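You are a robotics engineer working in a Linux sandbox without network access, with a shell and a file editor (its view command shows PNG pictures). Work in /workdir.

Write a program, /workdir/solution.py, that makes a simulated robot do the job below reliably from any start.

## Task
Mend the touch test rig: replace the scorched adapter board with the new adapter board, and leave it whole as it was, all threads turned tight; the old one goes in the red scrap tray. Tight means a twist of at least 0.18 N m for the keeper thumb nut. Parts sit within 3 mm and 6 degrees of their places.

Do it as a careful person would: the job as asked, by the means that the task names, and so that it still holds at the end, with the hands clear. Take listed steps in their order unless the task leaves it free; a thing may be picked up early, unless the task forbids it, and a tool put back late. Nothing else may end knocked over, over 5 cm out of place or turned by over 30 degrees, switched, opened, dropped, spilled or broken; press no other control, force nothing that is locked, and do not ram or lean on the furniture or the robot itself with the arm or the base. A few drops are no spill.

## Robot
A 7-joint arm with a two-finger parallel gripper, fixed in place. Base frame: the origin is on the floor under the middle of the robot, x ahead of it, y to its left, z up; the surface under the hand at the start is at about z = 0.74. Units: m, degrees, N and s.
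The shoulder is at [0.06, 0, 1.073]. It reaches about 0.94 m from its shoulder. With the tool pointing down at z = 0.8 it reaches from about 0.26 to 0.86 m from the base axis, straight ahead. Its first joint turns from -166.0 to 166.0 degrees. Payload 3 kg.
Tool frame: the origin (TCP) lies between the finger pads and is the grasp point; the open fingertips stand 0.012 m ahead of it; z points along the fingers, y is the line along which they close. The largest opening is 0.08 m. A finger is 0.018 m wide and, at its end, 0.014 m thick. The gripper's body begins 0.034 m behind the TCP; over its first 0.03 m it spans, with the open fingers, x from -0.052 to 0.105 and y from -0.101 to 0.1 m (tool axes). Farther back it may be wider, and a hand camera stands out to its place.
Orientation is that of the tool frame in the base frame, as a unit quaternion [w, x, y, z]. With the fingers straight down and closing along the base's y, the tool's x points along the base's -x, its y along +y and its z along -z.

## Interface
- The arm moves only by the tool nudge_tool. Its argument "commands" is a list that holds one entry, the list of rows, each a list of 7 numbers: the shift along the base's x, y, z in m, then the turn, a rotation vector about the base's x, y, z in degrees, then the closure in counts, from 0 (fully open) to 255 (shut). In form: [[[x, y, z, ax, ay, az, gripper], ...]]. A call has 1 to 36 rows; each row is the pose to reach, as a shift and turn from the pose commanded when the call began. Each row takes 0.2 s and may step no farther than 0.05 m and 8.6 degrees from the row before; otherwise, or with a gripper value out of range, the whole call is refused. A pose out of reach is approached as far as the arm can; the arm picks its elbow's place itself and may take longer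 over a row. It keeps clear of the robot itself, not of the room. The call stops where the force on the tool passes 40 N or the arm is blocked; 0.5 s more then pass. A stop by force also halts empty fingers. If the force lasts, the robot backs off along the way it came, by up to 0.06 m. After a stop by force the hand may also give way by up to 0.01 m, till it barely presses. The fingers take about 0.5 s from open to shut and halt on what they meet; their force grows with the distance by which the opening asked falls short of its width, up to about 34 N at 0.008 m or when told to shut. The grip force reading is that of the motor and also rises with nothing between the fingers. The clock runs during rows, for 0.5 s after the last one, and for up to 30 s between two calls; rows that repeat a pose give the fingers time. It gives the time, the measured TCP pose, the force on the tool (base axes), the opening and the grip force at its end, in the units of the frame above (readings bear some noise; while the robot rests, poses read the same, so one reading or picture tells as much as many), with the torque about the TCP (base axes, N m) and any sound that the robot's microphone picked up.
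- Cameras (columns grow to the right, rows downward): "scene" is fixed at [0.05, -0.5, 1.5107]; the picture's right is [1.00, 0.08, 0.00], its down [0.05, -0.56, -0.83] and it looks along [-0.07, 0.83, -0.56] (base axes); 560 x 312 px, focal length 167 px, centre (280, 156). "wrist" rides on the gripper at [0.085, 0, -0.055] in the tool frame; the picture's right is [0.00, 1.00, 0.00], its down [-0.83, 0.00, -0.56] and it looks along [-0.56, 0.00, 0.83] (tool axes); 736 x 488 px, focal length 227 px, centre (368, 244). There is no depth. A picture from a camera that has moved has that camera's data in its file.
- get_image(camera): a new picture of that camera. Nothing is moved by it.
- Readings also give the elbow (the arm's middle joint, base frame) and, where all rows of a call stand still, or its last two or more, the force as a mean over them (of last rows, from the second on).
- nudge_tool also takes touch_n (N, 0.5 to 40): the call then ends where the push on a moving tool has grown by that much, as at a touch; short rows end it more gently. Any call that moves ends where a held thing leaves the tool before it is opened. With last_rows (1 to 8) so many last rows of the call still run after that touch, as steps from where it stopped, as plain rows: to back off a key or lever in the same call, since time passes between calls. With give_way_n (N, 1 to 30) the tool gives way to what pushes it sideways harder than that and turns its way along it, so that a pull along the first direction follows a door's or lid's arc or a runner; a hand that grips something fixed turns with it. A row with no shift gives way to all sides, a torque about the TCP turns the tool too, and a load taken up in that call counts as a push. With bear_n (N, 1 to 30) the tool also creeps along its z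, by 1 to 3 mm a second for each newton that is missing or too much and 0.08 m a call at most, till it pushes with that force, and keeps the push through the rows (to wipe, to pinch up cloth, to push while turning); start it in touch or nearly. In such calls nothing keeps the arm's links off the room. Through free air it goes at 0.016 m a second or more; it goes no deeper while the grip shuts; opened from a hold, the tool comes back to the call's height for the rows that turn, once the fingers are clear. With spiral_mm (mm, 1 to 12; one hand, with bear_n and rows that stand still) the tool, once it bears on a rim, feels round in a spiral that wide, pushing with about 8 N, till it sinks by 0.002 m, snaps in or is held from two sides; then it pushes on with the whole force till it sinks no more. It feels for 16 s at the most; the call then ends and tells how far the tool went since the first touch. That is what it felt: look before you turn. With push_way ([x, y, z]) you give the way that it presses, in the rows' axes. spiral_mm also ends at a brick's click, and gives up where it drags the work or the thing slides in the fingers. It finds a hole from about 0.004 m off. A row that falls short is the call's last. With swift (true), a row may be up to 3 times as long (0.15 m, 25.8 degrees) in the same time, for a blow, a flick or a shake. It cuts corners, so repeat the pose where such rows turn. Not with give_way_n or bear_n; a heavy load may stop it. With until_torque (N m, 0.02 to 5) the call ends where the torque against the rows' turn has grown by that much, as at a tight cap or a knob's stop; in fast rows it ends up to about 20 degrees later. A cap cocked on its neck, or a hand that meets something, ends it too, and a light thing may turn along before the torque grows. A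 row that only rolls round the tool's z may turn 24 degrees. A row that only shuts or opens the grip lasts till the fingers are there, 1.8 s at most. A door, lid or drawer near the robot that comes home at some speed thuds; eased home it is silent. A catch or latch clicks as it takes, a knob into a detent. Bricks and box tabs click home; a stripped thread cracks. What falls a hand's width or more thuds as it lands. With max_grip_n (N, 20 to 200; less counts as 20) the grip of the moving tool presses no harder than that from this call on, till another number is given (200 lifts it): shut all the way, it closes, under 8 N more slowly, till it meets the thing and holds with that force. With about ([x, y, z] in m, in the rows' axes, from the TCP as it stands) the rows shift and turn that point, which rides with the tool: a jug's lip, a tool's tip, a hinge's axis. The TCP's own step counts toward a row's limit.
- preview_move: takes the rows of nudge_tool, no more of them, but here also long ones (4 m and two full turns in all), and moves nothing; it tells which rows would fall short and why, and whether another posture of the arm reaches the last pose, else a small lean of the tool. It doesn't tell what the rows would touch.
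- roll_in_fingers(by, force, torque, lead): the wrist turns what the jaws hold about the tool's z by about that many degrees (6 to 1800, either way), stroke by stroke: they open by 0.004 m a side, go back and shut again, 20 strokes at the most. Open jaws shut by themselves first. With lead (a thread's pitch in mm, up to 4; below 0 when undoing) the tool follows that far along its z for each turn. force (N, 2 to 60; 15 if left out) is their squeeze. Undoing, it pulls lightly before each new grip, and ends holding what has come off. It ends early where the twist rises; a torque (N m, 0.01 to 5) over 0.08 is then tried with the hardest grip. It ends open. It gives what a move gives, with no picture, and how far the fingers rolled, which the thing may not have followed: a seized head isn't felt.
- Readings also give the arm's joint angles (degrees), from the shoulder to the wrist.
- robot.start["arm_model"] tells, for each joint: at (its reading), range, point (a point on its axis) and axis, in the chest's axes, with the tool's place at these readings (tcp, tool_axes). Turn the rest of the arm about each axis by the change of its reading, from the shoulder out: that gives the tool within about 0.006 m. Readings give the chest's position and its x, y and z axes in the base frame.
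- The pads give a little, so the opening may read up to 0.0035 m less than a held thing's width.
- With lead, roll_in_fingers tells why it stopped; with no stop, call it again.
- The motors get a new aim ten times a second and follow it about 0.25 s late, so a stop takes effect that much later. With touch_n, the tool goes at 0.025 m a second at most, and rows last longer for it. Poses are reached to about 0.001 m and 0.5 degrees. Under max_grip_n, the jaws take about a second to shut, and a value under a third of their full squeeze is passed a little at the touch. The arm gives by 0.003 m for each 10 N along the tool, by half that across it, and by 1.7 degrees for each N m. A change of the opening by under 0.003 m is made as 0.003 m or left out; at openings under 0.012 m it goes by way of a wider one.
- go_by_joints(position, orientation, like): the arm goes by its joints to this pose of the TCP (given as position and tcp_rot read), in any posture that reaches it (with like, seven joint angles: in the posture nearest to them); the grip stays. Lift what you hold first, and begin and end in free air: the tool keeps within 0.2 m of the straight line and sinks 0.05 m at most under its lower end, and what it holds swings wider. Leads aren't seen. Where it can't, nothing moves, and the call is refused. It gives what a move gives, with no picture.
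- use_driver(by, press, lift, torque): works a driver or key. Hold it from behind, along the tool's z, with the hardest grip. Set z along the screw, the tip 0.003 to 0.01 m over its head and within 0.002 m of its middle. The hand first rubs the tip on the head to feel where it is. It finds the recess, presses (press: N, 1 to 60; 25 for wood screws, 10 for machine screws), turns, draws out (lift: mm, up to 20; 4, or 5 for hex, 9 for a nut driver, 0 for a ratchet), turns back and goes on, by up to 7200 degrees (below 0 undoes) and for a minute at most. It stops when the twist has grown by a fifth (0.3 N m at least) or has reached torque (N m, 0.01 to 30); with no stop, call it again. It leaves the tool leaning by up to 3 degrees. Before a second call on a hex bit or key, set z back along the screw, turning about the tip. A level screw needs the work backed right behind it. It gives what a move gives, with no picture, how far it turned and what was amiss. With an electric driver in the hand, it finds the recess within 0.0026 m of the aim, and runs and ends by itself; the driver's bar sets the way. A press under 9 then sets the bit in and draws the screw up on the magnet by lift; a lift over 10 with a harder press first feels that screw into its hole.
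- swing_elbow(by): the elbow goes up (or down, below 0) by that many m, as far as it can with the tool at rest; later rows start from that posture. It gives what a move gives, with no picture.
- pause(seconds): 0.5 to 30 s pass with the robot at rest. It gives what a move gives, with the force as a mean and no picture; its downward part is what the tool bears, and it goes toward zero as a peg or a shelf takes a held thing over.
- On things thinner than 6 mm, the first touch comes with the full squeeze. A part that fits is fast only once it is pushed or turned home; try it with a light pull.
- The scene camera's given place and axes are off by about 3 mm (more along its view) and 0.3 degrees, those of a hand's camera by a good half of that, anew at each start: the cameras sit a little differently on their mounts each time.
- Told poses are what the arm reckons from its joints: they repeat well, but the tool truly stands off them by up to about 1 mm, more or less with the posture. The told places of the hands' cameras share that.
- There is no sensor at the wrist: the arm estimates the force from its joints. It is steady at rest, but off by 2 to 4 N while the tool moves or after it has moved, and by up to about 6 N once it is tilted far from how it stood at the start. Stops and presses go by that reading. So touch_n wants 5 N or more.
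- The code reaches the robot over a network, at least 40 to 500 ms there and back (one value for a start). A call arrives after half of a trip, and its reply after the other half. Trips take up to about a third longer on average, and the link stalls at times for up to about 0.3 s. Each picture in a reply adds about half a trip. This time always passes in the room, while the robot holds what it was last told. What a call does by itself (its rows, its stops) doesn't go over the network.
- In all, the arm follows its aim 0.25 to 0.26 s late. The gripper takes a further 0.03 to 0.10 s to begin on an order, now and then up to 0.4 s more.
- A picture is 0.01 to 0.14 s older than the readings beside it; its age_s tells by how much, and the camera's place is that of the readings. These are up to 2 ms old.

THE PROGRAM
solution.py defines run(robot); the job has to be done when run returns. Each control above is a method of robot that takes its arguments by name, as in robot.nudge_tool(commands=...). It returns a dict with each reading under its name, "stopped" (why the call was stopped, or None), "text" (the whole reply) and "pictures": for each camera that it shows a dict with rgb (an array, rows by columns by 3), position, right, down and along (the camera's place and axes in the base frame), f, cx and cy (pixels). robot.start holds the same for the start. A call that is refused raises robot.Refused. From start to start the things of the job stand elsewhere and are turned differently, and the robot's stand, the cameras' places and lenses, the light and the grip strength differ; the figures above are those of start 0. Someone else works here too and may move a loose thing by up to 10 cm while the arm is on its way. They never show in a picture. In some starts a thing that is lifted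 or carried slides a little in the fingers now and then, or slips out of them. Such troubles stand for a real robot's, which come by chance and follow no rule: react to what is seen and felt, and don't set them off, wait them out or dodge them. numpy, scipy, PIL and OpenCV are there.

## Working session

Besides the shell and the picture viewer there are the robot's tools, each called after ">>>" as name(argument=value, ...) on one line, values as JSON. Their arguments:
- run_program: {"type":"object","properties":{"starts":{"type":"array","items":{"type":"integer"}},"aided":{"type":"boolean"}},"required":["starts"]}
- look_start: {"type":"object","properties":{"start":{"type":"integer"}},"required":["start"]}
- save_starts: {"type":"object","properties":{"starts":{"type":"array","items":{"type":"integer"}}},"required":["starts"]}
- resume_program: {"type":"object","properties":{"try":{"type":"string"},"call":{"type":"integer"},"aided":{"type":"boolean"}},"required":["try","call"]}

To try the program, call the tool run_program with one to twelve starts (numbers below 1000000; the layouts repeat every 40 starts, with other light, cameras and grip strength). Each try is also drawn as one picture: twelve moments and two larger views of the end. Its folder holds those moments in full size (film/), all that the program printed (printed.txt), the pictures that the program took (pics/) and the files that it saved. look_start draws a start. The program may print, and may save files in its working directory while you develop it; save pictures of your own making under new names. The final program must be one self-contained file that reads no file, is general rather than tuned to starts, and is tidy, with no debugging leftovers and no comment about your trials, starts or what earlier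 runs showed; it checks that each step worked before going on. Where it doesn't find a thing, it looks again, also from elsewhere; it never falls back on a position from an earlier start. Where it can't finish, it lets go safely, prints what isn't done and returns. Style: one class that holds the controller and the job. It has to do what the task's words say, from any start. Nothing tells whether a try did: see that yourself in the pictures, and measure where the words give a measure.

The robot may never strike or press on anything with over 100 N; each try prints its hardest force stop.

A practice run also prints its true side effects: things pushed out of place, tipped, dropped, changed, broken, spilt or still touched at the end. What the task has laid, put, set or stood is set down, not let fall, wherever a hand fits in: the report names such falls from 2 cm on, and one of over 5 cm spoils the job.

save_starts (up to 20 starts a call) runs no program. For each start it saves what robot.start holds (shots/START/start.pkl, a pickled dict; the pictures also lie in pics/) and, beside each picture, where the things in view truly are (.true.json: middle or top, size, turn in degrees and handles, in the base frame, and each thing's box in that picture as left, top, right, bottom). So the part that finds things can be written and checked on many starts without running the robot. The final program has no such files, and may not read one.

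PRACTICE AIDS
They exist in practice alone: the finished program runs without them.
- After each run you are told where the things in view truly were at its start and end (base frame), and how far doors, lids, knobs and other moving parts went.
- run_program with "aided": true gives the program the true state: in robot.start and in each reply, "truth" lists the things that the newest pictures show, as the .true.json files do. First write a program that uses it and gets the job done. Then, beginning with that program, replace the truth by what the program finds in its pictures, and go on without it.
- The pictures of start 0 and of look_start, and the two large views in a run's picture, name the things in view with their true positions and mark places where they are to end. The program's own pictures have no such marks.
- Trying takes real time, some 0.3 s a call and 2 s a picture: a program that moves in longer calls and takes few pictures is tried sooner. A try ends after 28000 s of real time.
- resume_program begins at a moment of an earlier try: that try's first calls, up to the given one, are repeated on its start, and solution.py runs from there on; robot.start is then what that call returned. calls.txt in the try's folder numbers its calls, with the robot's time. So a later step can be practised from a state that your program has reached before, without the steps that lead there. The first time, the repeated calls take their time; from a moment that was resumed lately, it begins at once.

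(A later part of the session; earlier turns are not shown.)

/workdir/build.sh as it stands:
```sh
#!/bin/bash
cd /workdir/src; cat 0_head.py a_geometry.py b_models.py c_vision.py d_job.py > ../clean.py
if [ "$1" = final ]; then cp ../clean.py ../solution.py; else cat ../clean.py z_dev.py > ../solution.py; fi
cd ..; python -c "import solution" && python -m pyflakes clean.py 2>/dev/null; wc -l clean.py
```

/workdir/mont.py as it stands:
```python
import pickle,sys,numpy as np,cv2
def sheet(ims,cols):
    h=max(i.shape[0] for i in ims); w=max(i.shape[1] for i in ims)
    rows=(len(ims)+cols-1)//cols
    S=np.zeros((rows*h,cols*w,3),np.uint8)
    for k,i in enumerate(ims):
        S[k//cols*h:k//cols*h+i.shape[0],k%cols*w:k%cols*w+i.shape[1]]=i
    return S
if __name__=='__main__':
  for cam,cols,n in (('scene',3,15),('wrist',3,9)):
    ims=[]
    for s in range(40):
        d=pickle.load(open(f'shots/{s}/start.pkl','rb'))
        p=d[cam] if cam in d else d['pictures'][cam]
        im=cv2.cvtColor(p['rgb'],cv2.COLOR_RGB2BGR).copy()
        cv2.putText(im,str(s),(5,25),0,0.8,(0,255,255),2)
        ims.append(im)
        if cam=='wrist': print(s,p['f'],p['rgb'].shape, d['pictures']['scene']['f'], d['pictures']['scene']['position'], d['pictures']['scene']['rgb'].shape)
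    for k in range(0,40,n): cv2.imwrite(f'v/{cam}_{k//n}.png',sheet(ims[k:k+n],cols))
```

>>> run_program(starts=[100,101,102,103,104,105,106,107,108,109], aided=false)

```text
start 100: the program ran to its end; ended at 566 s after 345 calls; force stops 0; side effects: none; picture: runs/025_start100/film.png
truly, at the start (base frame, m): new adapter board middle [0.296, 0.689, 0.751], turned -176.0 degrees; keeper bar middle [0.532, 0.548, 0.786], turned -45.0 degrees; keeper thumb nut middle [0.533, 0.548, 0.798], turned -45.0 degrees; clear guard middle [0.516, 0.565, 0.802], turned -45.0 degrees; scorched adapter board middle [0.501, 0.579, 0.785], turned -45.0 degrees; red scrap tray top [0.71, 0.356, 0.744], turned -45.0 degrees
truly, at the end (base frame, m): new adapter board middle [0.502, 0.58, 0.785], turned -45.0 degrees; keeper bar middle [0.532, 0.549, 0.786], turned -45.0 degrees; keeper thumb nut middle [0.533, 0.548, 0.798], turned 65.0 degrees; clear guard middle [0.516, 0.565, 0.802], turned -45.0 degrees; scorched adapter board middle [0.718, 0.351, 0.753], turned -46.0 degrees; red scrap tray top [0.71, 0.356, 0.744], turned -45.0 degrees; red scrap tray middle [0.71, 0.356, 0.752], turned -45.0 degrees; test rig leaflet middle [0.603, 0.815, 0.873], turned -28.0 degrees
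Trying again: the keeper bar has to be taken anew.
Trying again: the keeper bar has to be taken anew.
The rig is mended.

start 101: the program ran to its end; ended at 547 s after 317 calls; force stops 0; side effects: none; picture: runs/025_start101/film.png
truly, at the start (base frame, m): new adapter board middle [0.171, 0.738, 0.749], turned -130.0 degrees; keeper bar middle [0.497, 0.513, 0.786], turned -45.0 degrees; keeper thumb nut middle [0.497, 0.513, 0.798], turned -45.0 degrees; clear guard middle [0.48, 0.53, 0.802], turned -45.0 degrees; scorched adapter board middle [0.466, 0.544, 0.785], turned -45.0 degrees; red scrap tray top [0.675, 0.321, 0.744], turned -45.0 degrees; test rig leaflet middle [0.634, 0.689, 0.873], turned -51.0 degrees
truly, at the end (base frame, m): new adapter board middle [0.466, 0.543, 0.785], turned -45.0 degrees; keeper bar middle [0.497, 0.514, 0.786], turned -45.0 degrees; keeper thumb nut middle [0.497, 0.513, 0.798], turned 65.0 degrees; clear guard middle [0.48, 0.53, 0.802], turned 135.0 degrees; scorched adapter board middle [0.681, 0.315, 0.753], turned -46.0 degrees; red scrap tray top [0.675, 0.321, 0.744], turned -45.0 degrees; red scrap tray middle [0.675, 0.321, 0.752], turned -45.0 degrees; test rig leaflet middle [0.634, 0.689, 0.873], turned -51.0 degrees
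Trying again: the new board has to be taken anew.
Trying again: the guard isn't where it was.
The rig is mended.

start 102: the program ran to its end; ended at 621 s after 316 calls; force stops 0; side effects: none; picture: runs/025_start102/film.png
truly, at the start (base frame, m): new adapter board middle [0.824, 0.255, 0.749], turned 82.0 degrees; keeper bar middle [0.764, 0.012, 0.786], turned -90.0 degrees; keeper thumb nut middle [0.764, 0.011, 0.798], turned -90.0 degrees; clear guard middle [0.764, 0.035, 0.802], turned -90.0 degrees; scorched adapter board middle [0.764, 0.055, 0.785], turned -90.0 degrees; red scrap tray top [0.754, -0.25, 0.744], turned -90.0 degrees
truly, at the end (base frame, m): new adapter board middle [0.764, 0.055, 0.785], turned -90.0 degrees; keeper bar middle [0.765, 0.012, 0.786], turned -90.0 degrees; keeper thumb nut middle [0.764, 0.011, 0.798], turned 16.0 degrees; clear guard middle [0.764, 0.035, 0.802], turned -90.0 degrees; scorched adapter board middle [0.757, -0.26, 0.753], turned -91.0 degrees; red scrap tray top [0.754, -0.25, 0.744], turned -90.0 degrees; red scrap tray middle [0.754, -0.25, 0.752], turned -90.0 degrees; test rig leaflet middle [0.992, 0.134, 0.873], turned -88.0 degrees
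Trying again: the keeper bar slipped out of the fingers.
Trying again: the new board has to be taken anew.
Trying again: the new board slipped out of the fingers.
Trying again: the new board slipped out of the fingers.
The rig is mended.

start 103: the program ran to its end; ended at 486 s after 289 calls; force stops 0; side effects: none; picture: runs/025_start103/film.png
truly, at the start (base frame, m): new adapter board middle [0.577, 0.473, 0.756], turned 19.0 degrees; keeper bar middle [0.664, 0.112, 0.786], turned -90.0 degrees; keeper thumb nut middle [0.664, 0.111, 0.798], turned -90.0 degrees; clear guard middle [0.664, 0.135, 0.802], turned -90.0 degrees; scorched adapter board middle [0.664, 0.155, 0.785], turned -90.0 degrees; red scrap tray top [0.654, -0.15, 0.744], turned -90.0 degrees; red scrap tray middle [0.654, -0.15, 0.752], turned -90.0 degrees
truly, at the end (base frame, m): new adapter board middle [0.664, 0.155, 0.785], turned -90.0 degrees; keeper bar middle [0.664, 0.112, 0.786], turned -90.0 degrees; keeper thumb nut middle [0.664, 0.111, 0.798], turned 22.0 degrees; clear guard middle [0.664, 0.135, 0.802], turned -90.0 degrees; scorched adapter board middle [0.654, -0.155, 0.753], turned -92.0 degrees; red scrap tray top [0.654, -0.15, 0.744], turned -90.0 degrees; red scrap tray middle [0.654, -0.15, 0.752], turned -90.0 degrees; test rig leaflet middle [0.893, 0.26, 0.873], turned -95.0 degrees
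The rig is mended.

start 104: the program ran to its end; ended at 577 s after 312 calls; force stops 0; side effects: none; picture: runs/025_start104/film.png
truly, at the start (base frame, m): new adapter board middle [0.822, 0.356, 0.749], turned 125.0 degrees; keeper bar middle [0.764, 0.112, 0.786], turned -90.0 degrees; keeper thumb nut middle [0.764, 0.111, 0.798], turned -90.0 degrees; clear guard middle [0.764, 0.135, 0.802], turned -90.0 degrees; scorched adapter board middle [0.764, 0.155, 0.785], turned -90.0 degrees; red scrap tray top [0.754, -0.15, 0.744], turned -90.0 degrees
truly, at the end (base frame, m): new adapter board middle [0.764, 0.155, 0.785], turned -90.0 degrees; keeper bar middle [0.763, 0.111, 0.786], turned -90.0 degrees; keeper thumb nut middle [0.764, 0.111, 0.798], turned 16.0 degrees; clear guard middle [0.764, 0.135, 0.802], turned -90.0 degrees; scorched adapter board middle [0.755, -0.157, 0.753], turned -91.0 degrees; red scrap tray top [0.754, -0.15, 0.744], turned -90.0 degrees; red scrap tray middle [0.754, -0.15, 0.752], turned -90.0 degrees; test rig leaflet middle [0.996, 0.126, 0.873], turned -91.0 degrees
Trying again: the new board had to be drawn nearer first.
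Trying again: the new board has to be taken anew.
Trying again: the keeper bar isn't where it was.
Trying again: the keeper bar had to be drawn nearer first.
The rig is mended.

start 105: the program ran to its end; ended at 567 s after 274 calls; force stops 0; side effects: none; picture: runs/025_start105/film.png
truly, at the start (base frame, m): new adapter board middle [0.219, 0.737, 0.749], turned -2.0 degrees; keeper bar middle [0.462, 0.619, 0.786], turned -45.0 degrees; keeper thumb nut middle [0.462, 0.619, 0.798], turned -45.0 degrees; clear guard middle [0.445, 0.636, 0.802], turned -45.0 degrees; scorched adapter board middle [0.431, 0.65, 0.785], turned -45.0 degrees; red scrap tray top [0.639, 0.427, 0.744], turned -45.0 degrees
truly, at the end (base frame, m): new adapter board middle [0.431, 0.649, 0.785], turned -45.0 degrees; keeper bar middle [0.462, 0.62, 0.786], turned -45.0 degrees; keeper thumb nut middle [0.462, 0.619, 0.798], turned 72.0 degrees; clear guard middle [0.445, 0.636, 0.802], turned -45.0 degrees; scorched adapter board middle [0.643, 0.423, 0.753], turned -46.0 degrees; red scrap tray top [0.639, 0.427, 0.744], turned -45.0 degrees; red scrap tray middle [0.639, 0.427, 0.752], turned -45.0 degrees
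The rig is mended.

start 106: the program ran to its end; ended at 502 s after 286 calls; force stops 0; side effects: none; picture: runs/025_start106/film.png
truly, at the start (base frame, m): new adapter board middle [0.65, 0.247, 0.749], turned 17.0 degrees; keeper bar middle [0.614, -0.038, 0.786], turned -90.0 degrees; keeper thumb nut middle [0.614, -0.039, 0.798], turned -90.0 degrees; clear guard middle [0.614, -0.015, 0.802], turned -90.0 degrees; scorched adapter board middle [0.614, 0.005, 0.785], turned -90.0 degrees; red scrap tray top [0.604, -0.3, 0.744], turned -90.0 degrees; test rig leaflet middle [0.825, 0.008, 0.873], turned -87.0 degrees
truly, at the end (base frame, m): new adapter board middle [0.614, 0.005, 0.785], turned -90.0 degrees; keeper bar middle [0.614, -0.039, 0.786], turned -90.0 degrees; keeper thumb nut middle [0.614, -0.039, 0.798], turned 10.0 degrees; clear guard middle [0.614, -0.015, 0.802], turned -90.0 degrees; scorched adapter board middle [0.604, -0.308, 0.753], turned -91.0 degrees; red scrap tray top [0.604, -0.3, 0.744], turned -90.0 degrees; test rig leaflet middle [0.825, 0.008, 0.873], turned -87.0 degrees; red scrap tray middle [0.604, -0.3, 0.752], turned -90.0 degrees
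Trying again: the keeper bar slipped out of the fingers.
Trying again: the keeper bar has to be taken anew.
The rig is mended.

start 107: the program ran to its end; ended at 478 s after 272 calls; force stops 0; side effects: none; picture: runs/025_start107/film.png
truly, at the start (base frame, m): new adapter board middle [0.191, 0.743, 0.751], turned 153.0 degrees; keeper bar middle [0.462, 0.619, 0.786], turned -45.0 degrees; keeper thumb nut middle [0.462, 0.619, 0.798], turned -45.0 degrees; clear guard middle [0.445, 0.636, 0.802], turned -45.0 degrees; scorched adapter board middle [0.431, 0.65, 0.785], turned -45.0 degrees; red scrap tray top [0.639, 0.427, 0.744], turned -45.0 degrees; red scrap tray middle [0.639, 0.427, 0.752], turned -45.0 degrees
truly, at the end (base frame, m): new adapter board middle [0.431, 0.65, 0.785], turned -45.0 degrees; keeper bar middle [0.462, 0.619, 0.786], turned -45.0 degrees; keeper thumb nut middle [0.462, 0.619, 0.798], turned 64.0 degrees; clear guard middle [0.445, 0.636, 0.802], turned -45.0 degrees; scorched adapter board middle [0.643, 0.422, 0.753], turned -46.0 degrees; red scrap tray top [0.639, 0.427, 0.744], turned -45.0 degrees; red scrap tray middle [0.639, 0.427, 0.752], turned -45.0 degrees; test rig leaflet middle [0.626, 0.741, 0.873], turned -46.0 degrees
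The rig is mended.

start 108: the program ran to its end; ended at 512 s after 272 calls; force stops 0; side effects: none; picture: runs/025_start108/film.png
truly, at the start (base frame, m): new adapter board middle [0.683, 0.498, 0.749], turned 33.0 degrees; keeper bar middle [0.664, 0.212, 0.786], turned -90.0 degrees; keeper thumb nut middle [0.664, 0.211, 0.798], turned -90.0 degrees; clear guard middle [0.664, 0.235, 0.802], turned -90.0 degrees; scorched adapter board middle [0.664, 0.255, 0.785], turned -90.0 degrees; red scrap tray top [0.654, -0.05, 0.744], turned -90.0 degrees
truly, at the end (base frame, m): new adapter board middle [0.664, 0.255, 0.785], turned -90.0 degrees; keeper bar middle [0.664, 0.211, 0.786], turned -89.0 degrees; keeper thumb nut middle [0.664, 0.211, 0.798], turned 27.0 degrees; clear guard middle [0.664, 0.235, 0.802], turned -90.0 degrees; scorched adapter board middle [0.654, -0.056, 0.753], turned -91.0 degrees; red scrap tray top [0.654, -0.05, 0.744], turned -90.0 degrees; red scrap tray middle [0.654, -0.05, 0.752], turned -90.0 degrees; test rig leaflet middle [0.88, 0.369, 0.873], turned -93.0 degrees
The rig is mended.

start 109: the program ran to its end; ended at 551 s after 265 calls; force stops 0; side effects: none; picture: runs/025_start109/film.png
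truly, at the start (base frame, m): new adapter board middle [0.11, 0.75, 0.749], turned -172.0 degrees; keeper bar middle [0.461, 0.548, 0.786], turned -45.0 degrees; keeper thumb nut middle [0.462, 0.548, 0.798], turned -45.0 degrees; clear guard middle [0.445, 0.565, 0.802], turned -45.0 degrees; scorched adapter board middle [0.431, 0.579, 0.785], turned -45.0 degrees; red scrap tray top [0.639, 0.356, 0.744], turned -45.0 degrees; red scrap tray middle [0.639, 0.356, 0.752], turned -45.0 degrees
truly, at the end (base frame, m): new adapter board middle [0.431, 0.579, 0.785], turned -45.0 degrees; keeper bar middle [0.462, 0.548, 0.786], turned -45.0 degrees; keeper thumb nut middle [0.462, 0.548, 0.798], turned 68.0 degrees; clear guard middle [0.445, 0.565, 0.802], turned -45.0 degrees; scorched adapter board middle [0.646, 0.351, 0.753], turned -46.0 degrees; red scrap tray top [0.639, 0.356, 0.744], turned -45.0 degrees; red scrap tray middle [0.639, 0.356, 0.752], turned -45.0 degrees; test rig leaflet middle [0.596, 0.714, 0.873], turned -41.0 degrees
The rig is mended.
```

```bash
cd /workdir; ls runs/025_start101 runs/025_start101/pics | head -120 | tr '\n' ' '; echo; grep -n "guard" runs/024_start78/log.txt | tail -22
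```

```text
runs/025_start101: calls.txt film film.png pics printed.txt solution.py  runs/025_start101/pics: 000_scene.json 000_scene.png 000_wrist.json 000_wrist.png 002_wrist.json 002_wrist.png 005_wrist.json 005_wrist.png 007_wrist.json 007_wrist.png 010_wrist.json 010_wrist.png 012_wrist.json 012_wrist.png 015_wrist.json 015_wrist.png 026_wrist.json 026_wrist.png 031_wrist.json 031_wrist.png 034_wrist.json 034_wrist.png 126_wrist.json 126_wrist.png 131_wrist.json 131_wrist.png 133_wrist.json 133_wrist.png 141_wrist.json 141_wrist.png 145_wrist.json 145_wrist.png 148_wrist.json 148_wrist.png 155_wrist.json 155_wrist.png 159_wrist.json 159_wrist.png 162_wrist.json 162_wrist.png 164_wrist.json 164_wrist.png 166_wrist.json 166_wrist.png 174_wrist.json 174_wrist.png 178_wrist.json 178_wrist.png 182_wrist.json 182_wrist.png 191_wrist.json 191_wrist.png 199_wrist.json 199_wrist.png 202_wrist.json 202_wrist.png 209_wrist.json 209_wrist.png 216_wrist.json 216_wrist.png 218_wrist.json 218_wrist.png 225_wrist.json 225_wrist.png 309_wrist.json 309_wrist.png 311_wrist.json 311_wrist.png 313_wrist.json 313_wrist.png 315_wrist.json 315_wrist.png 318_wrist.json 318_wrist.png 320_wrist.json 320_wrist.png 322_wrist.json 322_wrist.png 324_wrist.json 324_wrist.png 326_wrist.json 326_wrist.png 328_wrist.json 328_wrist.png 330_wrist.json 330_wrist.png 332_wrist.json 332_wrist.png 335_wrist.json 335_wrist.png 337_wrist.json 337_wrist.png 339_wrist.json 339_wrist.png 341_wrist.json 341_wrist.png 352_wrist.json 352_wrist.png 360_wrist.json 360_wrist.png 
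6:[pic 5]  bar(1, -23, 10, 0, 0) nut(1, -24, 22, 0, 0) guard(1, 0, 26, 0, 0) scorched(1, 20, 9, 0, 0) tray(-9, -285, -24, 0, 0)
10:> take_off guard t=17
14:  confirm guard True (0.0 -0.1 0.0 y-0.2 t0.0)
19:    [pic 7]  guard(-109, -160, 9, 0, 0)
22:    [pic 8]  guard(-108, -165, -11, -1, 0)
24:    confirm guard True (-108.7 -164.6 -36.0 y-1.3 t0.0)
144:> install guard t=468
146:  [pic 34]  guard(-19, -161, -11, 1, 0)
148:  confirm guard False (-108.7 -164.6 -36.0 y-1.3 t0.0)
149:  !! pick InterruptedError("the guard isn't where it was")
150:> install guard t=471
152:  sight guard True (25.6 -35.3 13.3 y-73.9 t8.6)
154:  sight guard False (25.6 -35.3 13.3 y-73.9 t8.6)
155:  > scan guard t=478
157:    sight guard True (-22.0 -160.6 -38.0 y0.5 t3.5)
159:  sight guard True (-17.7 -162.6 -39.1 y0.6 t1.5)
161:  sight guard True (-17.0 -160.8 -39.1 y1.8 t1.5)
164:  survey guard None (-20.0 -161.2 -35.9 y0.8 t0.0)
168:  confirm guard True (-20.4 -161.2 -35.9 y0.7 t0.0)
171:  [pic 41]  guard(1, 0, 34, 0, 0)
176:  [pic 42]  guard(1, 0, 26, 0, 0)
178:  confirm guard True (0.0 -0.2 0.0 y-0.0 t0.0)
```

View /workdir/runs/025_start101/film.png

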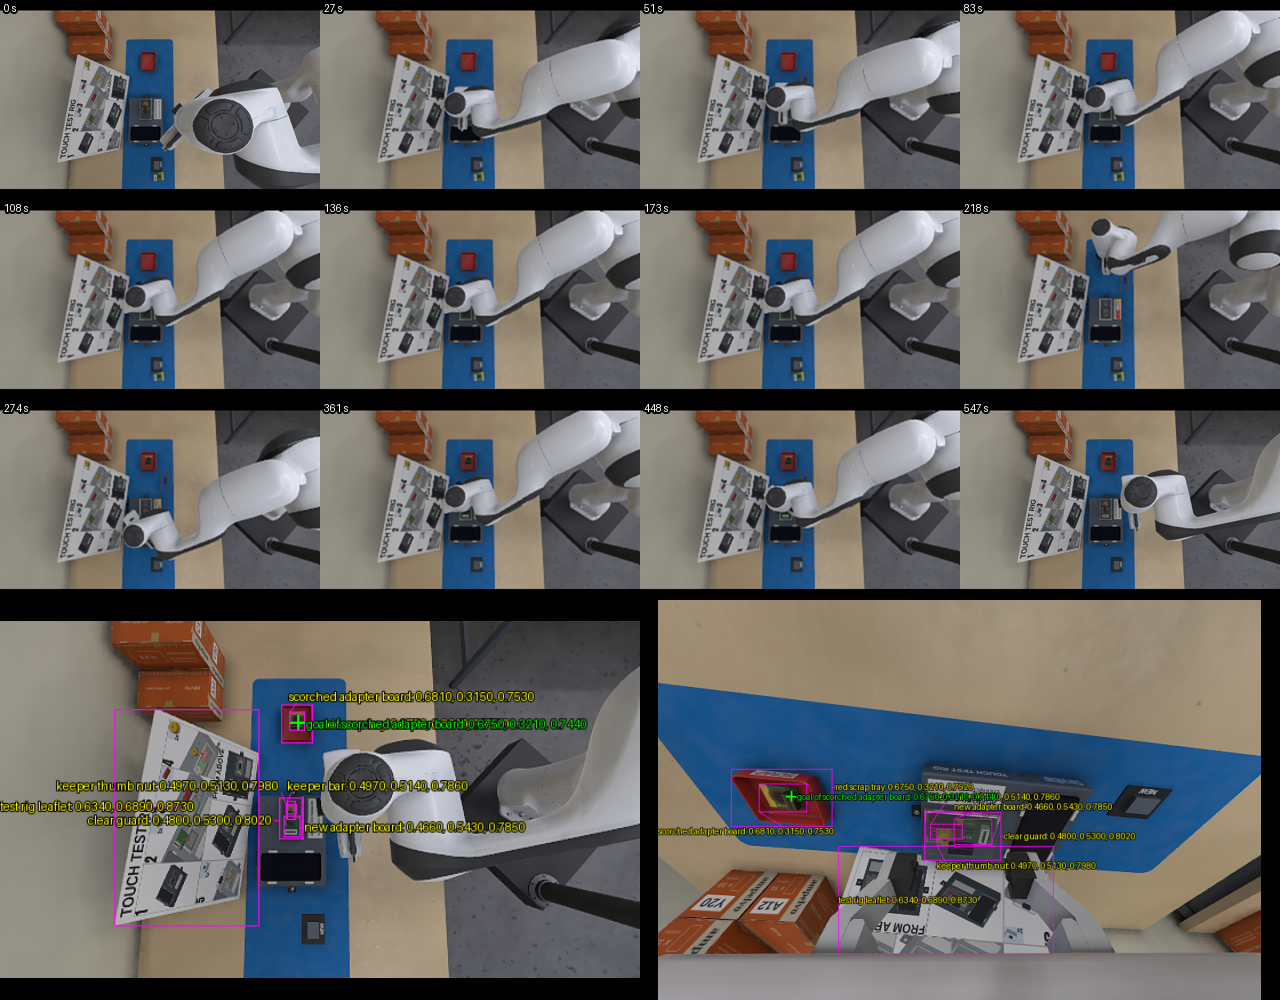

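```bash
cd /workdir; python - <<'E'
import cv2,numpy as np,glob
fs=[f'runs/025_start101/pics/{n}_wrist.png' for n in '031 034 309 311 313 315 318 320 322 324 326 328 330 332 335 337 339 341 352 360'.split()]
ims=[]
for f in fs:
    im=cv2.resize(cv2.imread(f),(400,265),interpolation=cv2.INTER_AREA); cv2.putText(im,f[-13:-10],(5,20),0,0.7,(0,255,255),2); ims.append(im)
cv2.imwrite('v/g101.png',np.vstack([np.hstack(ims[i:i+4]) for i in range(0,20,4)]))
E
```

```text
(no output)
```

View /workdir/v/g101.png

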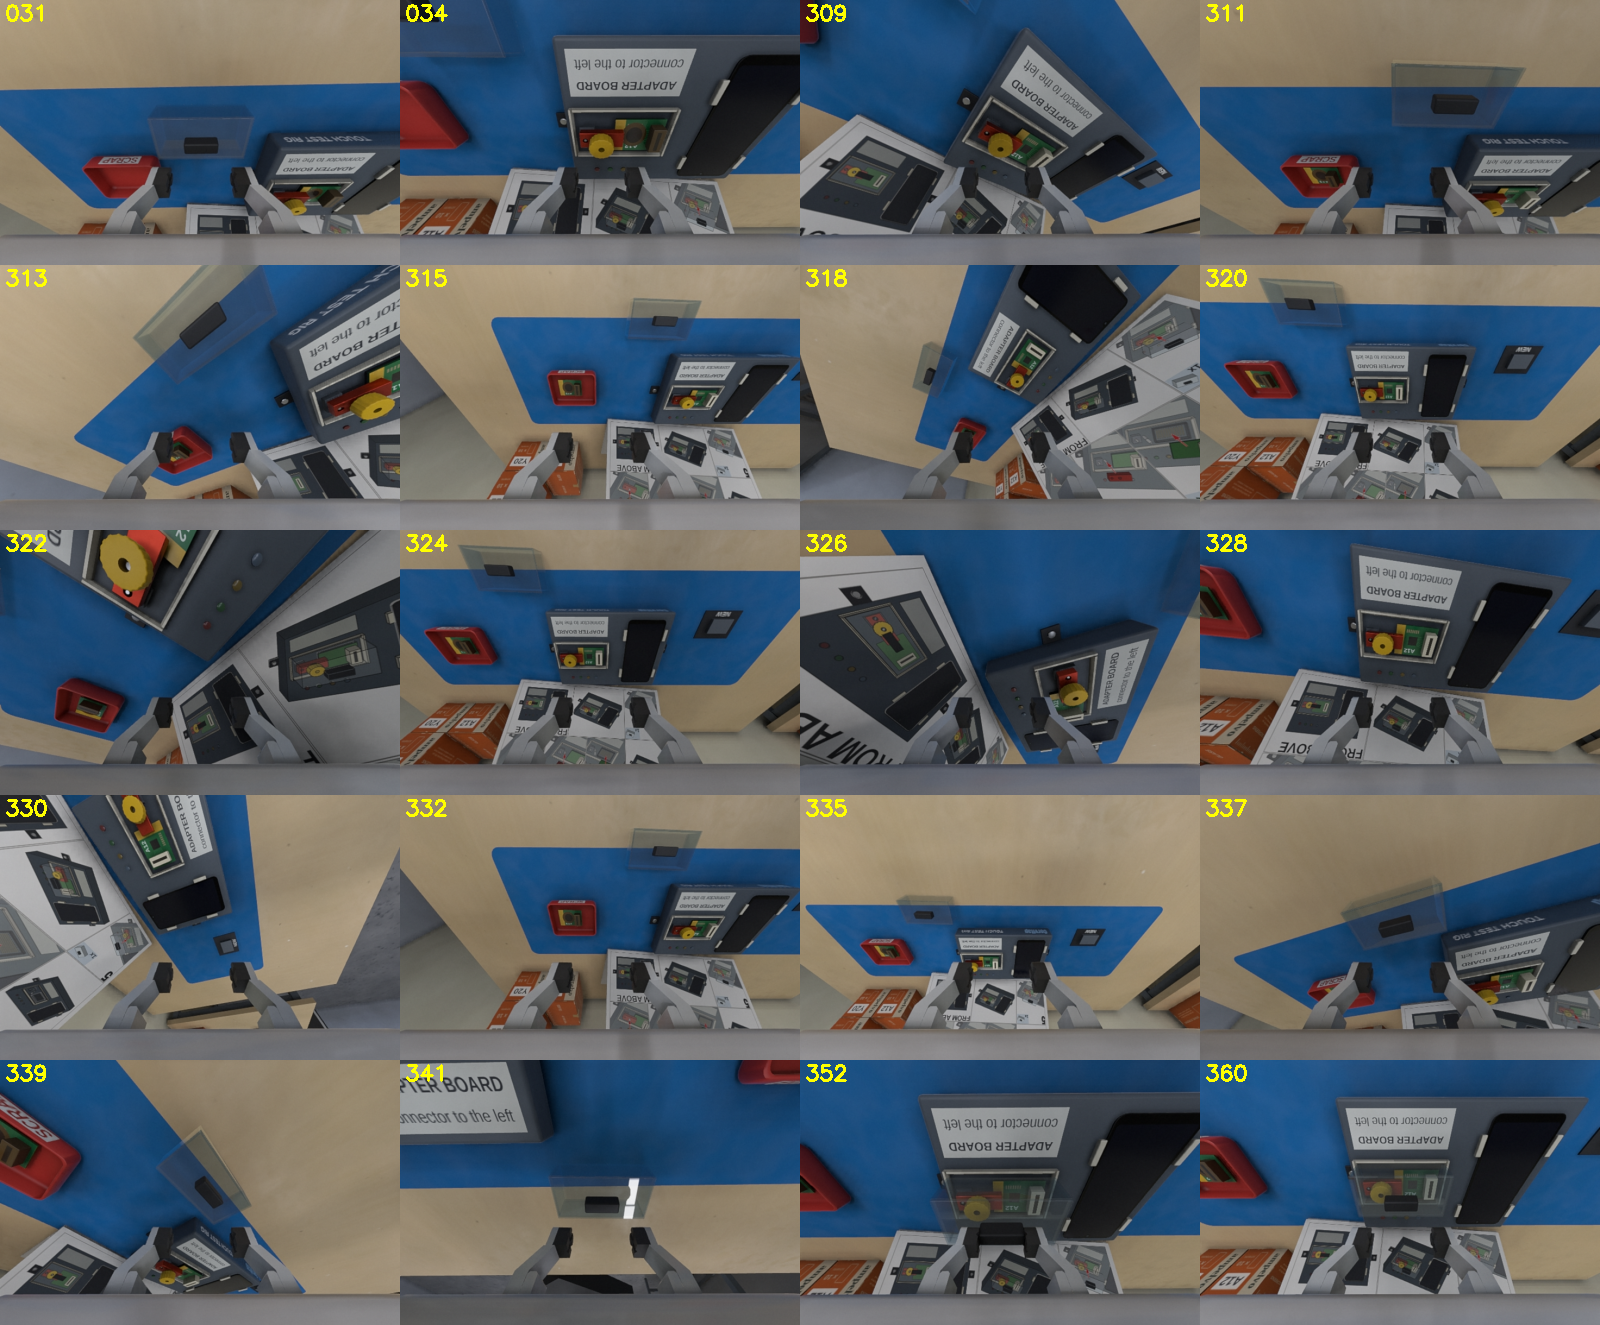

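```bash
cd /workdir; ./build.sh; cat rv.py; cat bench3.py
```

```text
1122 clean.py
import pickle,glob
exec(open('/workdir/clean.py').read())
from mont import sheet
PARTS={p.name:p for p in make_parts()}
def load(run,n):
    d=pickle.load(open(f'/workdir/runs/{run}'+'/shot_%03d.pkl'%n,'rb')); p=d['pic']; p['rgb']=cv2.imdecode(p['rgb'],1)
    sh=make_shot(p,d['mount'],d['cast'],camera_of(p)@d['hfc'],d['width']); return sh,d
def show(part,shot,pose,z=3,half=55,label='',gain=200,reach=0,cls=None):
    view=inv(shot.camera)@pose
    c=project(shot,apply(view,np.vstack([s[1] for s in part.solids]).mean(0))).round().astype(int)
    M=np.float32([[z,0,-(c[0]-half)*z+(z-1)/2],[0,z,-(c[1]-half)*z+(z-1)/2]])
    src=shot.image if cls is None else np.dstack([shot.colours[cls]]*3)
    im=np.clip(cv2.warpAffine(src*(0.6+0.4*shot.free[...,None]).astype(np.float32),M,(2*half*z,2*half*z),flags=cv2.INTER_CUBIC)[...,::-1]*gain,0,255).astype(np.uint8).copy()
    for col,s in part.solids:
        p=(project(shot,apply(view,s))-c+half)*z+(z-1)/2
        cv2.polylines(im,[cv2.convexHull(np.round(p*16).astype(np.int32))],True,(255,0,255),1,cv2.LINE_AA,4)
    if reach:
        e,_=find_edges(part,shot,view,reach); q=project(shot,apply(view,e[:,:3])); q=q+e[:,3:5]*(e[:,5]-(q*e[:,3:5]).sum(1))[:,None]
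        for u in (q-c+half)*z+(z-1)/2: cv2.circle(im,tuple(np.round(u).astype(int).tolist()),1,(255,255,0),-1)
    cv2.putText(im,label,(4,16),0,0.5,(0,255,255),1)
    return im
def full(shot,gain=180,z=1): return cv2.resize(np.clip(shot.image[...,::-1]*gain,0,255).astype(np.uint8),None,fx=z,fy=z)
from bench import *
import re
def pairs():
    for D in sorted(glob.glob('/workdir/runs/0*')):
        if not os.path.exists(D+'/log.txt') or int(D.split('/')[-1][:3])<19: continue
        n=0
        for l in open(D+'/log.txt'):
            m=re.search(r'\[pic (\d+)\]',l)
            if m: n=int(m.group(1))
            m=re.match(r' *survey (guard|thumb nut|keeper bar|scorched board|new board) ',l)
            if m: yield D.split('/')[-1],n,m.group(1)
def two(a):
    run,n,name=a; (s1,_),(s2,d)=load(run,n-1),load(run,n)
    t=[x for x in d['truth'] or [] if x['name']==NM[name] and 'centre' in x]
    if not t: return
    t=t[0]; part=PARTS[name]; j=object.__new__(RigMender); j.rig=d['rig']; part.pose=d['poses'][name]
    cz={'guard':25.5,'thumb nut':7.5,'keeper bar':4.5}.get(name,9)/1000
    A,qa=j.fit(part,[s1,s2],TILTED); heart=part.solids[0][1].mean(0)
    part.pose=frame(apply(A,heart),yaw_of(A))@frame(-heart); B,qb=j.fit(part,[s1,s2],(3,3,3,0,0,6))
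    e=lambda P: round(norm(apply(P,(0,0,cz))-t['centre'])*1e3,1)
    return name[:9],run[2:3]+run[9:],n,'true',t['tilt'],'tilt %.1f dq %.3f q %.2f'%(tilt_of(A),qa-qb,qa),e(A),e(B)
if __name__=='__main__':
    with Pool(2) as P: R=[r for r in P.map(two,list(pairs()),4) if r]
    for r in sorted(R):
        if (r[4]%180>1 and r[4]<12) or (r[4]%180<=1 and float(r[5].split()[1])>2): print(*r)
    print(len(R))
```

>>> run_program(starts=[101], aided=true)

```text
start 101: the program ran to its end; ended at 218 s after 132 calls; force stops 21, the hardest at 59 N; side effects: none; picture: runs/026_start101/film.png
truly, at the start (base frame, m): new adapter board middle [0.171, 0.738, 0.749], turned -130.0 degrees; keeper bar middle [0.497, 0.513, 0.786], turned -45.0 degrees; keeper thumb nut middle [0.497, 0.513, 0.798], turned -45.0 degrees; clear guard middle [0.48, 0.53, 0.802], turned -45.0 degrees; scorched adapter board middle [0.466, 0.544, 0.785], turned -45.0 degrees; red scrap tray top [0.675, 0.321, 0.744], turned -45.0 degrees; test rig leaflet middle [0.634, 0.689, 0.873], turned -51.0 degrees
truly, at the end (base frame, m): new adapter board middle [0.171, 0.738, 0.749], turned -130.0 degrees; keeper bar middle [0.496, 0.513, 0.786], turned -45.0 degrees; keeper thumb nut middle [0.456, 0.454, 0.783], turned 142.0 degrees; clear guard middle [0.516, 0.338, 0.765], turned -45.0 degrees; scorched adapter board middle [0.466, 0.544, 0.785], turned -45.0 degrees; red scrap tray top [0.675, 0.321, 0.744], turned -45.0 degrees; test rig leaflet middle [0.634, 0.689, 0.873], turned -51.0 degrees; red scrap tray middle [0.675, 0.321, 0.752], turned -45.0 degrees
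Trying again: the keeper bar slipped out of the fingers.
Trying again: the arm was stopped on its way.
Trying again: the arm was stopped on its way.
Trying again: the arm was stopped on its way.
Trying again: the arm was stopped on its way.
Trying again: the arm was stopped on its way.
Trying again: the arm was stopped on its way.
Trying again: the arm was stopped on its way.
Trying again: the arm was stopped on its way.
Trying again: the arm was stopped on its way.
Giving up: it went wrong too often. Not done: take the keeper bar off; lay the scorched board in the tray; put the new board in; put the keeper bar back; turn the thumb nut on tight; snap the guard back on.
```

```bash
cd /workdir; sed -n 24,70p runs/026_start101/log.txt | cut -c1-220; tail -42 runs/026_start101/rows.txt | cut -c1-250
```

```text
    confirm guard True (-110.0 -160.3 -36.0 y-0.4 t0.0)
> take_off thumb nut t=42
  plan_grip ('(0.0 0.0 14.5 r[0. 0. 0.])', 0.026, 0.039)
  [pic 9] 
    q=0.85
  confirm thumb nut True (-0.3 -24.0 15.0 y0.0 t0.0)
  feel short 0.5 off [-0.2 -0.2]
  > unscrew  t=51
  held (-0.2 0.0 15.1 r[ 0.  -0.1  0. ]) 0.025
  > park  t=175
    [pic 10]  nut(-71, -37, 28, -173, 0)
    see_hold (0.0 0.0 -0.6 r[0. 0. 0.]) 
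    feel short 0.1 off [0.1 0.3]
    [pic 11]  nut(-70, -36, 7, -173, 0)
      q=0.93
    confirm thumb nut True (-71.5 -36.5 0.0 y134.2 t0.0)
> take_off keeper bar t=183
  plan_grip ('(0.0 0.0 14.0 r[ 0.  0. 90.])', 0.02, 0.033)
  [pic 12] 
    q=0.88
  confirm keeper bar True (-0.5 -23.2 6.0 y-0.0 t0.0)
  feel short -0.6 off [ 0.3 -0. ]
  * call 112 [] stopped in row 10: the force on the tool passed its limit at 41 N (the readings are from after the stop); the commanded pose is now the measured one
  !! pick InterruptedError('the keeper bar slipped out of the fingers')
> take_off keeper bar t=195
  * call 113 [] stopped in row 3: the force on the tool passed its limit at 46 N (the readings are from after the stop); the commanded pose is now the measured one
  * call 114 [] stopped in row 4: the force on the tool passed its limit at 48 N (the readings are from after the stop); the commanded pose is now the measured one
  !! survey InterruptedError('the arm was stopped on its way')
> take_off keeper bar t=197
  * call 115 [] stopped in row 3: the force on the tool passed its limit at 51 N (the readings are from after the stop); the commanded pose is now the measured one
  * call 116 [] stopped in row 4: the force on the tool passed its limit at 48 N (the readings are from after the stop); the commanded pose is now the measured one
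  !! survey InterruptedError('the arm was stopped on its way')
> take_off keeper bar t=200
  * call 117 [] stopped in row 3: the force on the tool passed its limit at 46 N (the readings are from after the stop); the commanded pose is now the measured one
  * call 118 [] stopped in row 4: the force on the tool passed its limit at 51 N (the readings are from after the stop); the commanded pose is now the measured one
  !! survey InterruptedError('the arm was stopped on its way')
> take_off keeper bar t=202
  * call 119 [] stopped in row 3: the force on the tool passed its limit at 52 N (the readings are from after the stop); the commanded pose is now the measured one
  * call 120 [] stopped in row 4: the force on the tool passed its limit at 50 N (the readings are from after the stop); the commanded pose is now the measured one
  !! survey InterruptedError('the arm was stopped on its way')
> take_off keeper bar t=204
  * call 121 [] stopped in row 3: the force on the tool passed its limit at 47 N (the readings are from after the stop); the commanded pose is now the measured one
  * call 122 [] stopped in row 3: the force on the tool passed its limit at 52 N (the readings are from after the stop); the commanded pose is now the measured one
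  !! survey InterruptedError('the arm was stopped on its way')
> take_off keeper bar t=206
  * call 123 [] stopped in row 3: the force on the tool passed its limit at 46 N (the readings are from after the stop); the commanded pose is now the measured one
  * call 124 [] stopped in row 3: the force on the tool passed its limit at 53 N (the readings are from after the stop); the commanded pose is now the measured one
88 155.1 3 {} [0.4971, 0.5125, 0.8121] [0.2, 1.6, -3.5] [0.13, -0.12, 0.04] 0.0246 34.4 -85.2  
89 156.1 2 {} [0.4971, 0.5124, 0.8122] [-1.3, 0.4, 0.8] [-0.07, -0.25, 0.07] 0.0365 0.0 -85.2  
90 158.5 9 {} [0.4969, 0.512, 0.8118] [-0.3, 0.1, 0.4] [0.02, -0.12, 0.05] 0.0365 0.1 66.0  
91 159.7 2 {} [0.4971, 0.5124, 0.8119] [-0.5, 2.6, -0.8] [-0.04, -0.24, 0.06] 0.0252 34.2 66.0  
92 163.1 14 {} [0.497, 0.5124, 0.8123] [-3.3, 2.1, 1.0] [-0.11, -0.14, 0.02] 0.0252 34.2 -85.0  
93 164.3 3 {} [0.4969, 0.5124, 0.8123] [-1.7, 4.1, -4.8] [-0.07, -0.16, 0.02] 0.0252 33.3 -85.0  
94 165.3 2 {} [0.4972, 0.5121, 0.8124] [-0.1, 0.1, 1.5] [0.01, -0.16, -0.09] 0.0372 0.0 -85.1  
95 167.7 9 {} [0.4973, 0.5126, 0.8124] [-1.9, 0.3, 1.1] [-0.04, -0.12, -0.02] 0.0372 0.1 66.3  
96 168.9 2 {} [0.4972, 0.5122, 0.8123] [-2.2, 0.1, 1.3] [-0.05, -0.11, -0.06] 0.025 34.2 66.3  
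97 172.3 14 {} [0.497, 0.5122, 0.8125] [-2.9, 0.6, 0.8] [-0.02, -0.25, -0.05] 0.025 34.4 -84.7  
98 173.5 3 {} [0.4969, 0.5121, 0.8155] [-2.3, 1.2, 0.4] [-0.07, -0.16, 0.08] 0.025 34.2 -84.6  
99 174.9 4 {} [0.4971, 0.5119, 0.8252] [-0.8, 0.5, -0.8] [0.1, -0.19, 0.12] 0.025 34.0 -84.9  
100 177.1 8 {} [0.4557, 0.4531, 0.8118] [-0.7, 1.3, 1.8] [-0.16, -0.17, -0.11] 0.025 34.0 -109.5  
102 180.4 16 {'touch_n': 7.0} [0.4555, 0.4534, 0.7918] [-0.6, 0.8, 2.8] [-0.16, -0.23, 0.03] 0.025 33.7 -108.5 stopped in row 13: the force on the tool changed by as much as was asked; the commanded pose now lies on the row's line, as far along as th
103 181.6 2 {} [0.4555, 0.4534, 0.7918] [-0.2, 0.9, 2.1] [-0.15, -0.24, 0.01] 0.0389 0.0 -108.5  
104 183.2 5 {} [0.4553, 0.4531, 0.8316] [-1.1, 0.9, 0.2] [-0.1, -0.04, 0.0] 0.0389 0.0 -110.4  
106 186.0 10 {} [0.497, 0.513, 0.8357] [-2.3, -0.4, 1.2] [0.11, -0.36, 0.02] 0.033 0.1 -72.3  
108 187.6 4 {} [0.4965, 0.5124, 0.8213] [-0.2, 0.0, 2.3] [0.19, 0.0, 0.02] 0.033 0.0 -71.7  
109 188.6 2 {} [0.4964, 0.5126, 0.8212] [-0.9, -0.3, 1.6] [0.14, -0.17, 0.17] 0.033 0.1 -71.5  
110 190.6 7 {'touch_n': 7.0} [0.496, 0.5128, 0.7954] [-0.6, -0.8, 2.9] [0.14, -0.11, 0.02] 0.033 0.1 -70.8  
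111 191.8 2 {} [0.4959, 0.5128, 0.7954] [-0.3, -1.5, 2.5] [0.31, -0.03, 0.01] 0.0195 33.3 -70.8  
112 194.6 10 {} [0.496, 0.5135, 0.8046] [0.8, 3.8, -3.5] [-0.07, -0.35, 0.04] 0.0055 34.4 -71.0 stopped in row 10: the force on the tool passed its limit at 41 N (the readings are from after the stop); the commanded pose is now the measured one 
113 196.1 20 {} [0.496, 0.5136, 0.8047] [-0.8, 1.4, -3.0] [-0.02, -0.34, -0.07] 0.0055 33.8 -71.1 stopped in row 3: the force on the tool passed its limit at 46 N (the readings are from after the stop); the commanded pose is now the measured one 
114 197.4 4 {} [0.496, 0.5136, 0.8047] [1.6, 4.0, -5.9] [-0.04, -0.35, 0.14] 0.0055 34.5 -71.1 stopped in row 4: the force on the tool passed its limit at 48 N (the readings are from after the stop); the commanded pose is now the measured one 
115 198.5 20 {} [0.496, 0.5136, 0.8047] [1.5, 2.9, -4.8] [0.12, -0.32, 0.16] 0.0055 34.1 -71.1 stopped in row 3: the force on the tool passed its limit at 51 N (the readings are from after the stop); the commanded pose is now the measured one 
116 199.7 4 {} [0.496, 0.5136, 0.8047] [2.9, 4.5, -7.1] [0.08, -0.22, 0.11] 0.0055 34.3 -71.1 stopped in row 4: the force on the tool passed its limit at 48 N (the readings are from after the stop); the commanded pose is now the measured one 
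117 200.8 20 {} [0.496, 0.5136, 0.8047] [2.5, 3.9, -6.0] [0.02, -0.26, 0.09] 0.0055 34.3 -71.1 stopped in row 3: the force on the tool passed its limit at 46 N (the readings are from after the stop); the commanded pose is now the measured one 
118 201.9 4 {} [0.496, 0.5136, 0.8048] [2.8, 4.1, -5.9] [0.14, -0.28, 0.22] 0.0055 33.8 -71.1 stopped in row 4: the force on the tool passed its limit at 51 N (the readings are from after the stop); the commanded pose is now the measured one 
119 203.0 20 {} [0.496, 0.5136, 0.8048] [3.2, 3.1, -4.7] [0.19, -0.19, 0.17] 0.0055 34.0 -71.1 stopped in row 3: the force on the tool passed its limit at 52 N (the readings are from after the stop); the commanded pose is now the measured one 
120 204.2 4 {} [0.496, 0.5135, 0.8048] [4.3, 5.0, -7.6] [0.02, -0.17, 0.13] 0.0055 34.1 -71.0 stopped in row 4: the force on the tool passed its limit at 50 N (the readings are from after the stop); the commanded pose is now the measured one 
121 205.2 20 {} [0.496, 0.5136, 0.8048] [4.1, 4.7, -6.9] [0.0, -0.12, 0.17] 0.0055 34.0 -71.0 stopped in row 3: the force on the tool passed its limit at 47 N (the readings are from after the stop); the commanded pose is now the measured one 
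122 206.4 4 {} [0.496, 0.5135, 0.8048] [3.5, 4.6, -6.5] [-0.03, -0.12, 0.08] 0.0055 34.1 -71.0 stopped in row 3: the force on the tool passed its limit at 52 N (the readings are from after the stop); the commanded pose is now the measured one 
123 207.4 20 {} [0.496, 0.5135, 0.8048] [4.0, 4.8, -7.3] [0.15, -0.11, 0.18] 0.0055 34.0 -71.0 stopped in row 3: the force on the tool passed its limit at 46 N (the readings are from after the stop); the commanded pose is now the measured one 
124 208.6 4 {} [0.496, 0.5135, 0.8049] [3.3, 4.0, -6.2] [-0.09, -0.2, 0.09] 0.0055 34.1 -71.0 stopped in row 3: the force on the tool passed its limit at 53 N (the readings are from after the stop); the commanded pose is now the measured one 
125 209.7 20 {} [0.496, 0.5136, 0.8049] [4.1, 4.5, -9.3] [-0.11, -0.1, 0.08] 0.0055 34.4 -71.0 stopped in row 3: the force on the tool passed its limit at 57 N (the readings are from after the stop); the commanded pose is now the measured one 
126 210.8 4 {} [0.496, 0.5135, 0.8049] [4.1, 4.7, -7.5] [-0.04, -0.17, 0.07] 0.0055 34.3 -70.9 stopped in row 3: the force on the tool passed its limit at 51 N (the readings are from after the stop); the commanded pose is now the measured one 
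127 212.1 20 {} [0.496, 0.5135, 0.8049] [4.5, 4.7, -7.2] [-0.08, -0.13, 0.08] 0.0055 33.8 -70.9 stopped in row 3: the force on the tool passed its limit at 46 N (the readings are from after the stop); the commanded pose is now the measured one 
128 213.2 4 {} [0.496, 0.5135, 0.8049] [4.1, 4.9, -6.5] [-0.12, -0.14, 0.06] 0.0055 33.9 -70.9 stopped in row 4: the force on the tool passed its limit at 56 N (the readings are from after the stop); the commanded pose is now the measured one 
129 214.3 20 {} [0.496, 0.5135, 0.805] [2.0, 3.2, -1.0] [-0.02, -0.04, -0.06] 0.0055 33.6 -70.9 stopped in row 3: the force on the tool passed its limit at 59 N (the readings are from after the stop); the commanded pose is now the measured one 
130 215.5 4 {} [0.496, 0.5135, 0.805] [3.7, 6.1, -7.6] [0.03, -0.31, 0.0] 0.0055 33.9 -70.8 stopped in row 3: the force on the tool passed its limit at 52 N (the readings are from after the stop); the commanded pose is now the measured one 
131 216.7 4 {} [0.496, 0.5135, 0.805] [3.9, 5.5, -7.3] [0.12, -0.08, 0.07] 0.0055 34.0 -70.8 stopped in row 3: the force on the tool passed its limit at 54 N (the readings are from after the stop); the commanded pose is now the measured one 
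132 217.5 11 {} [0.496, 0.5136, 0.805] [3.6, 5.4, -8.5] [-0.04, -0.32, -0.03] 0.0055 34.0 -69.3 stopped in row 2: the force on the tool passed its limit at 40 N (the readings are from after the stop); the commanded pose is now the measured one 
```

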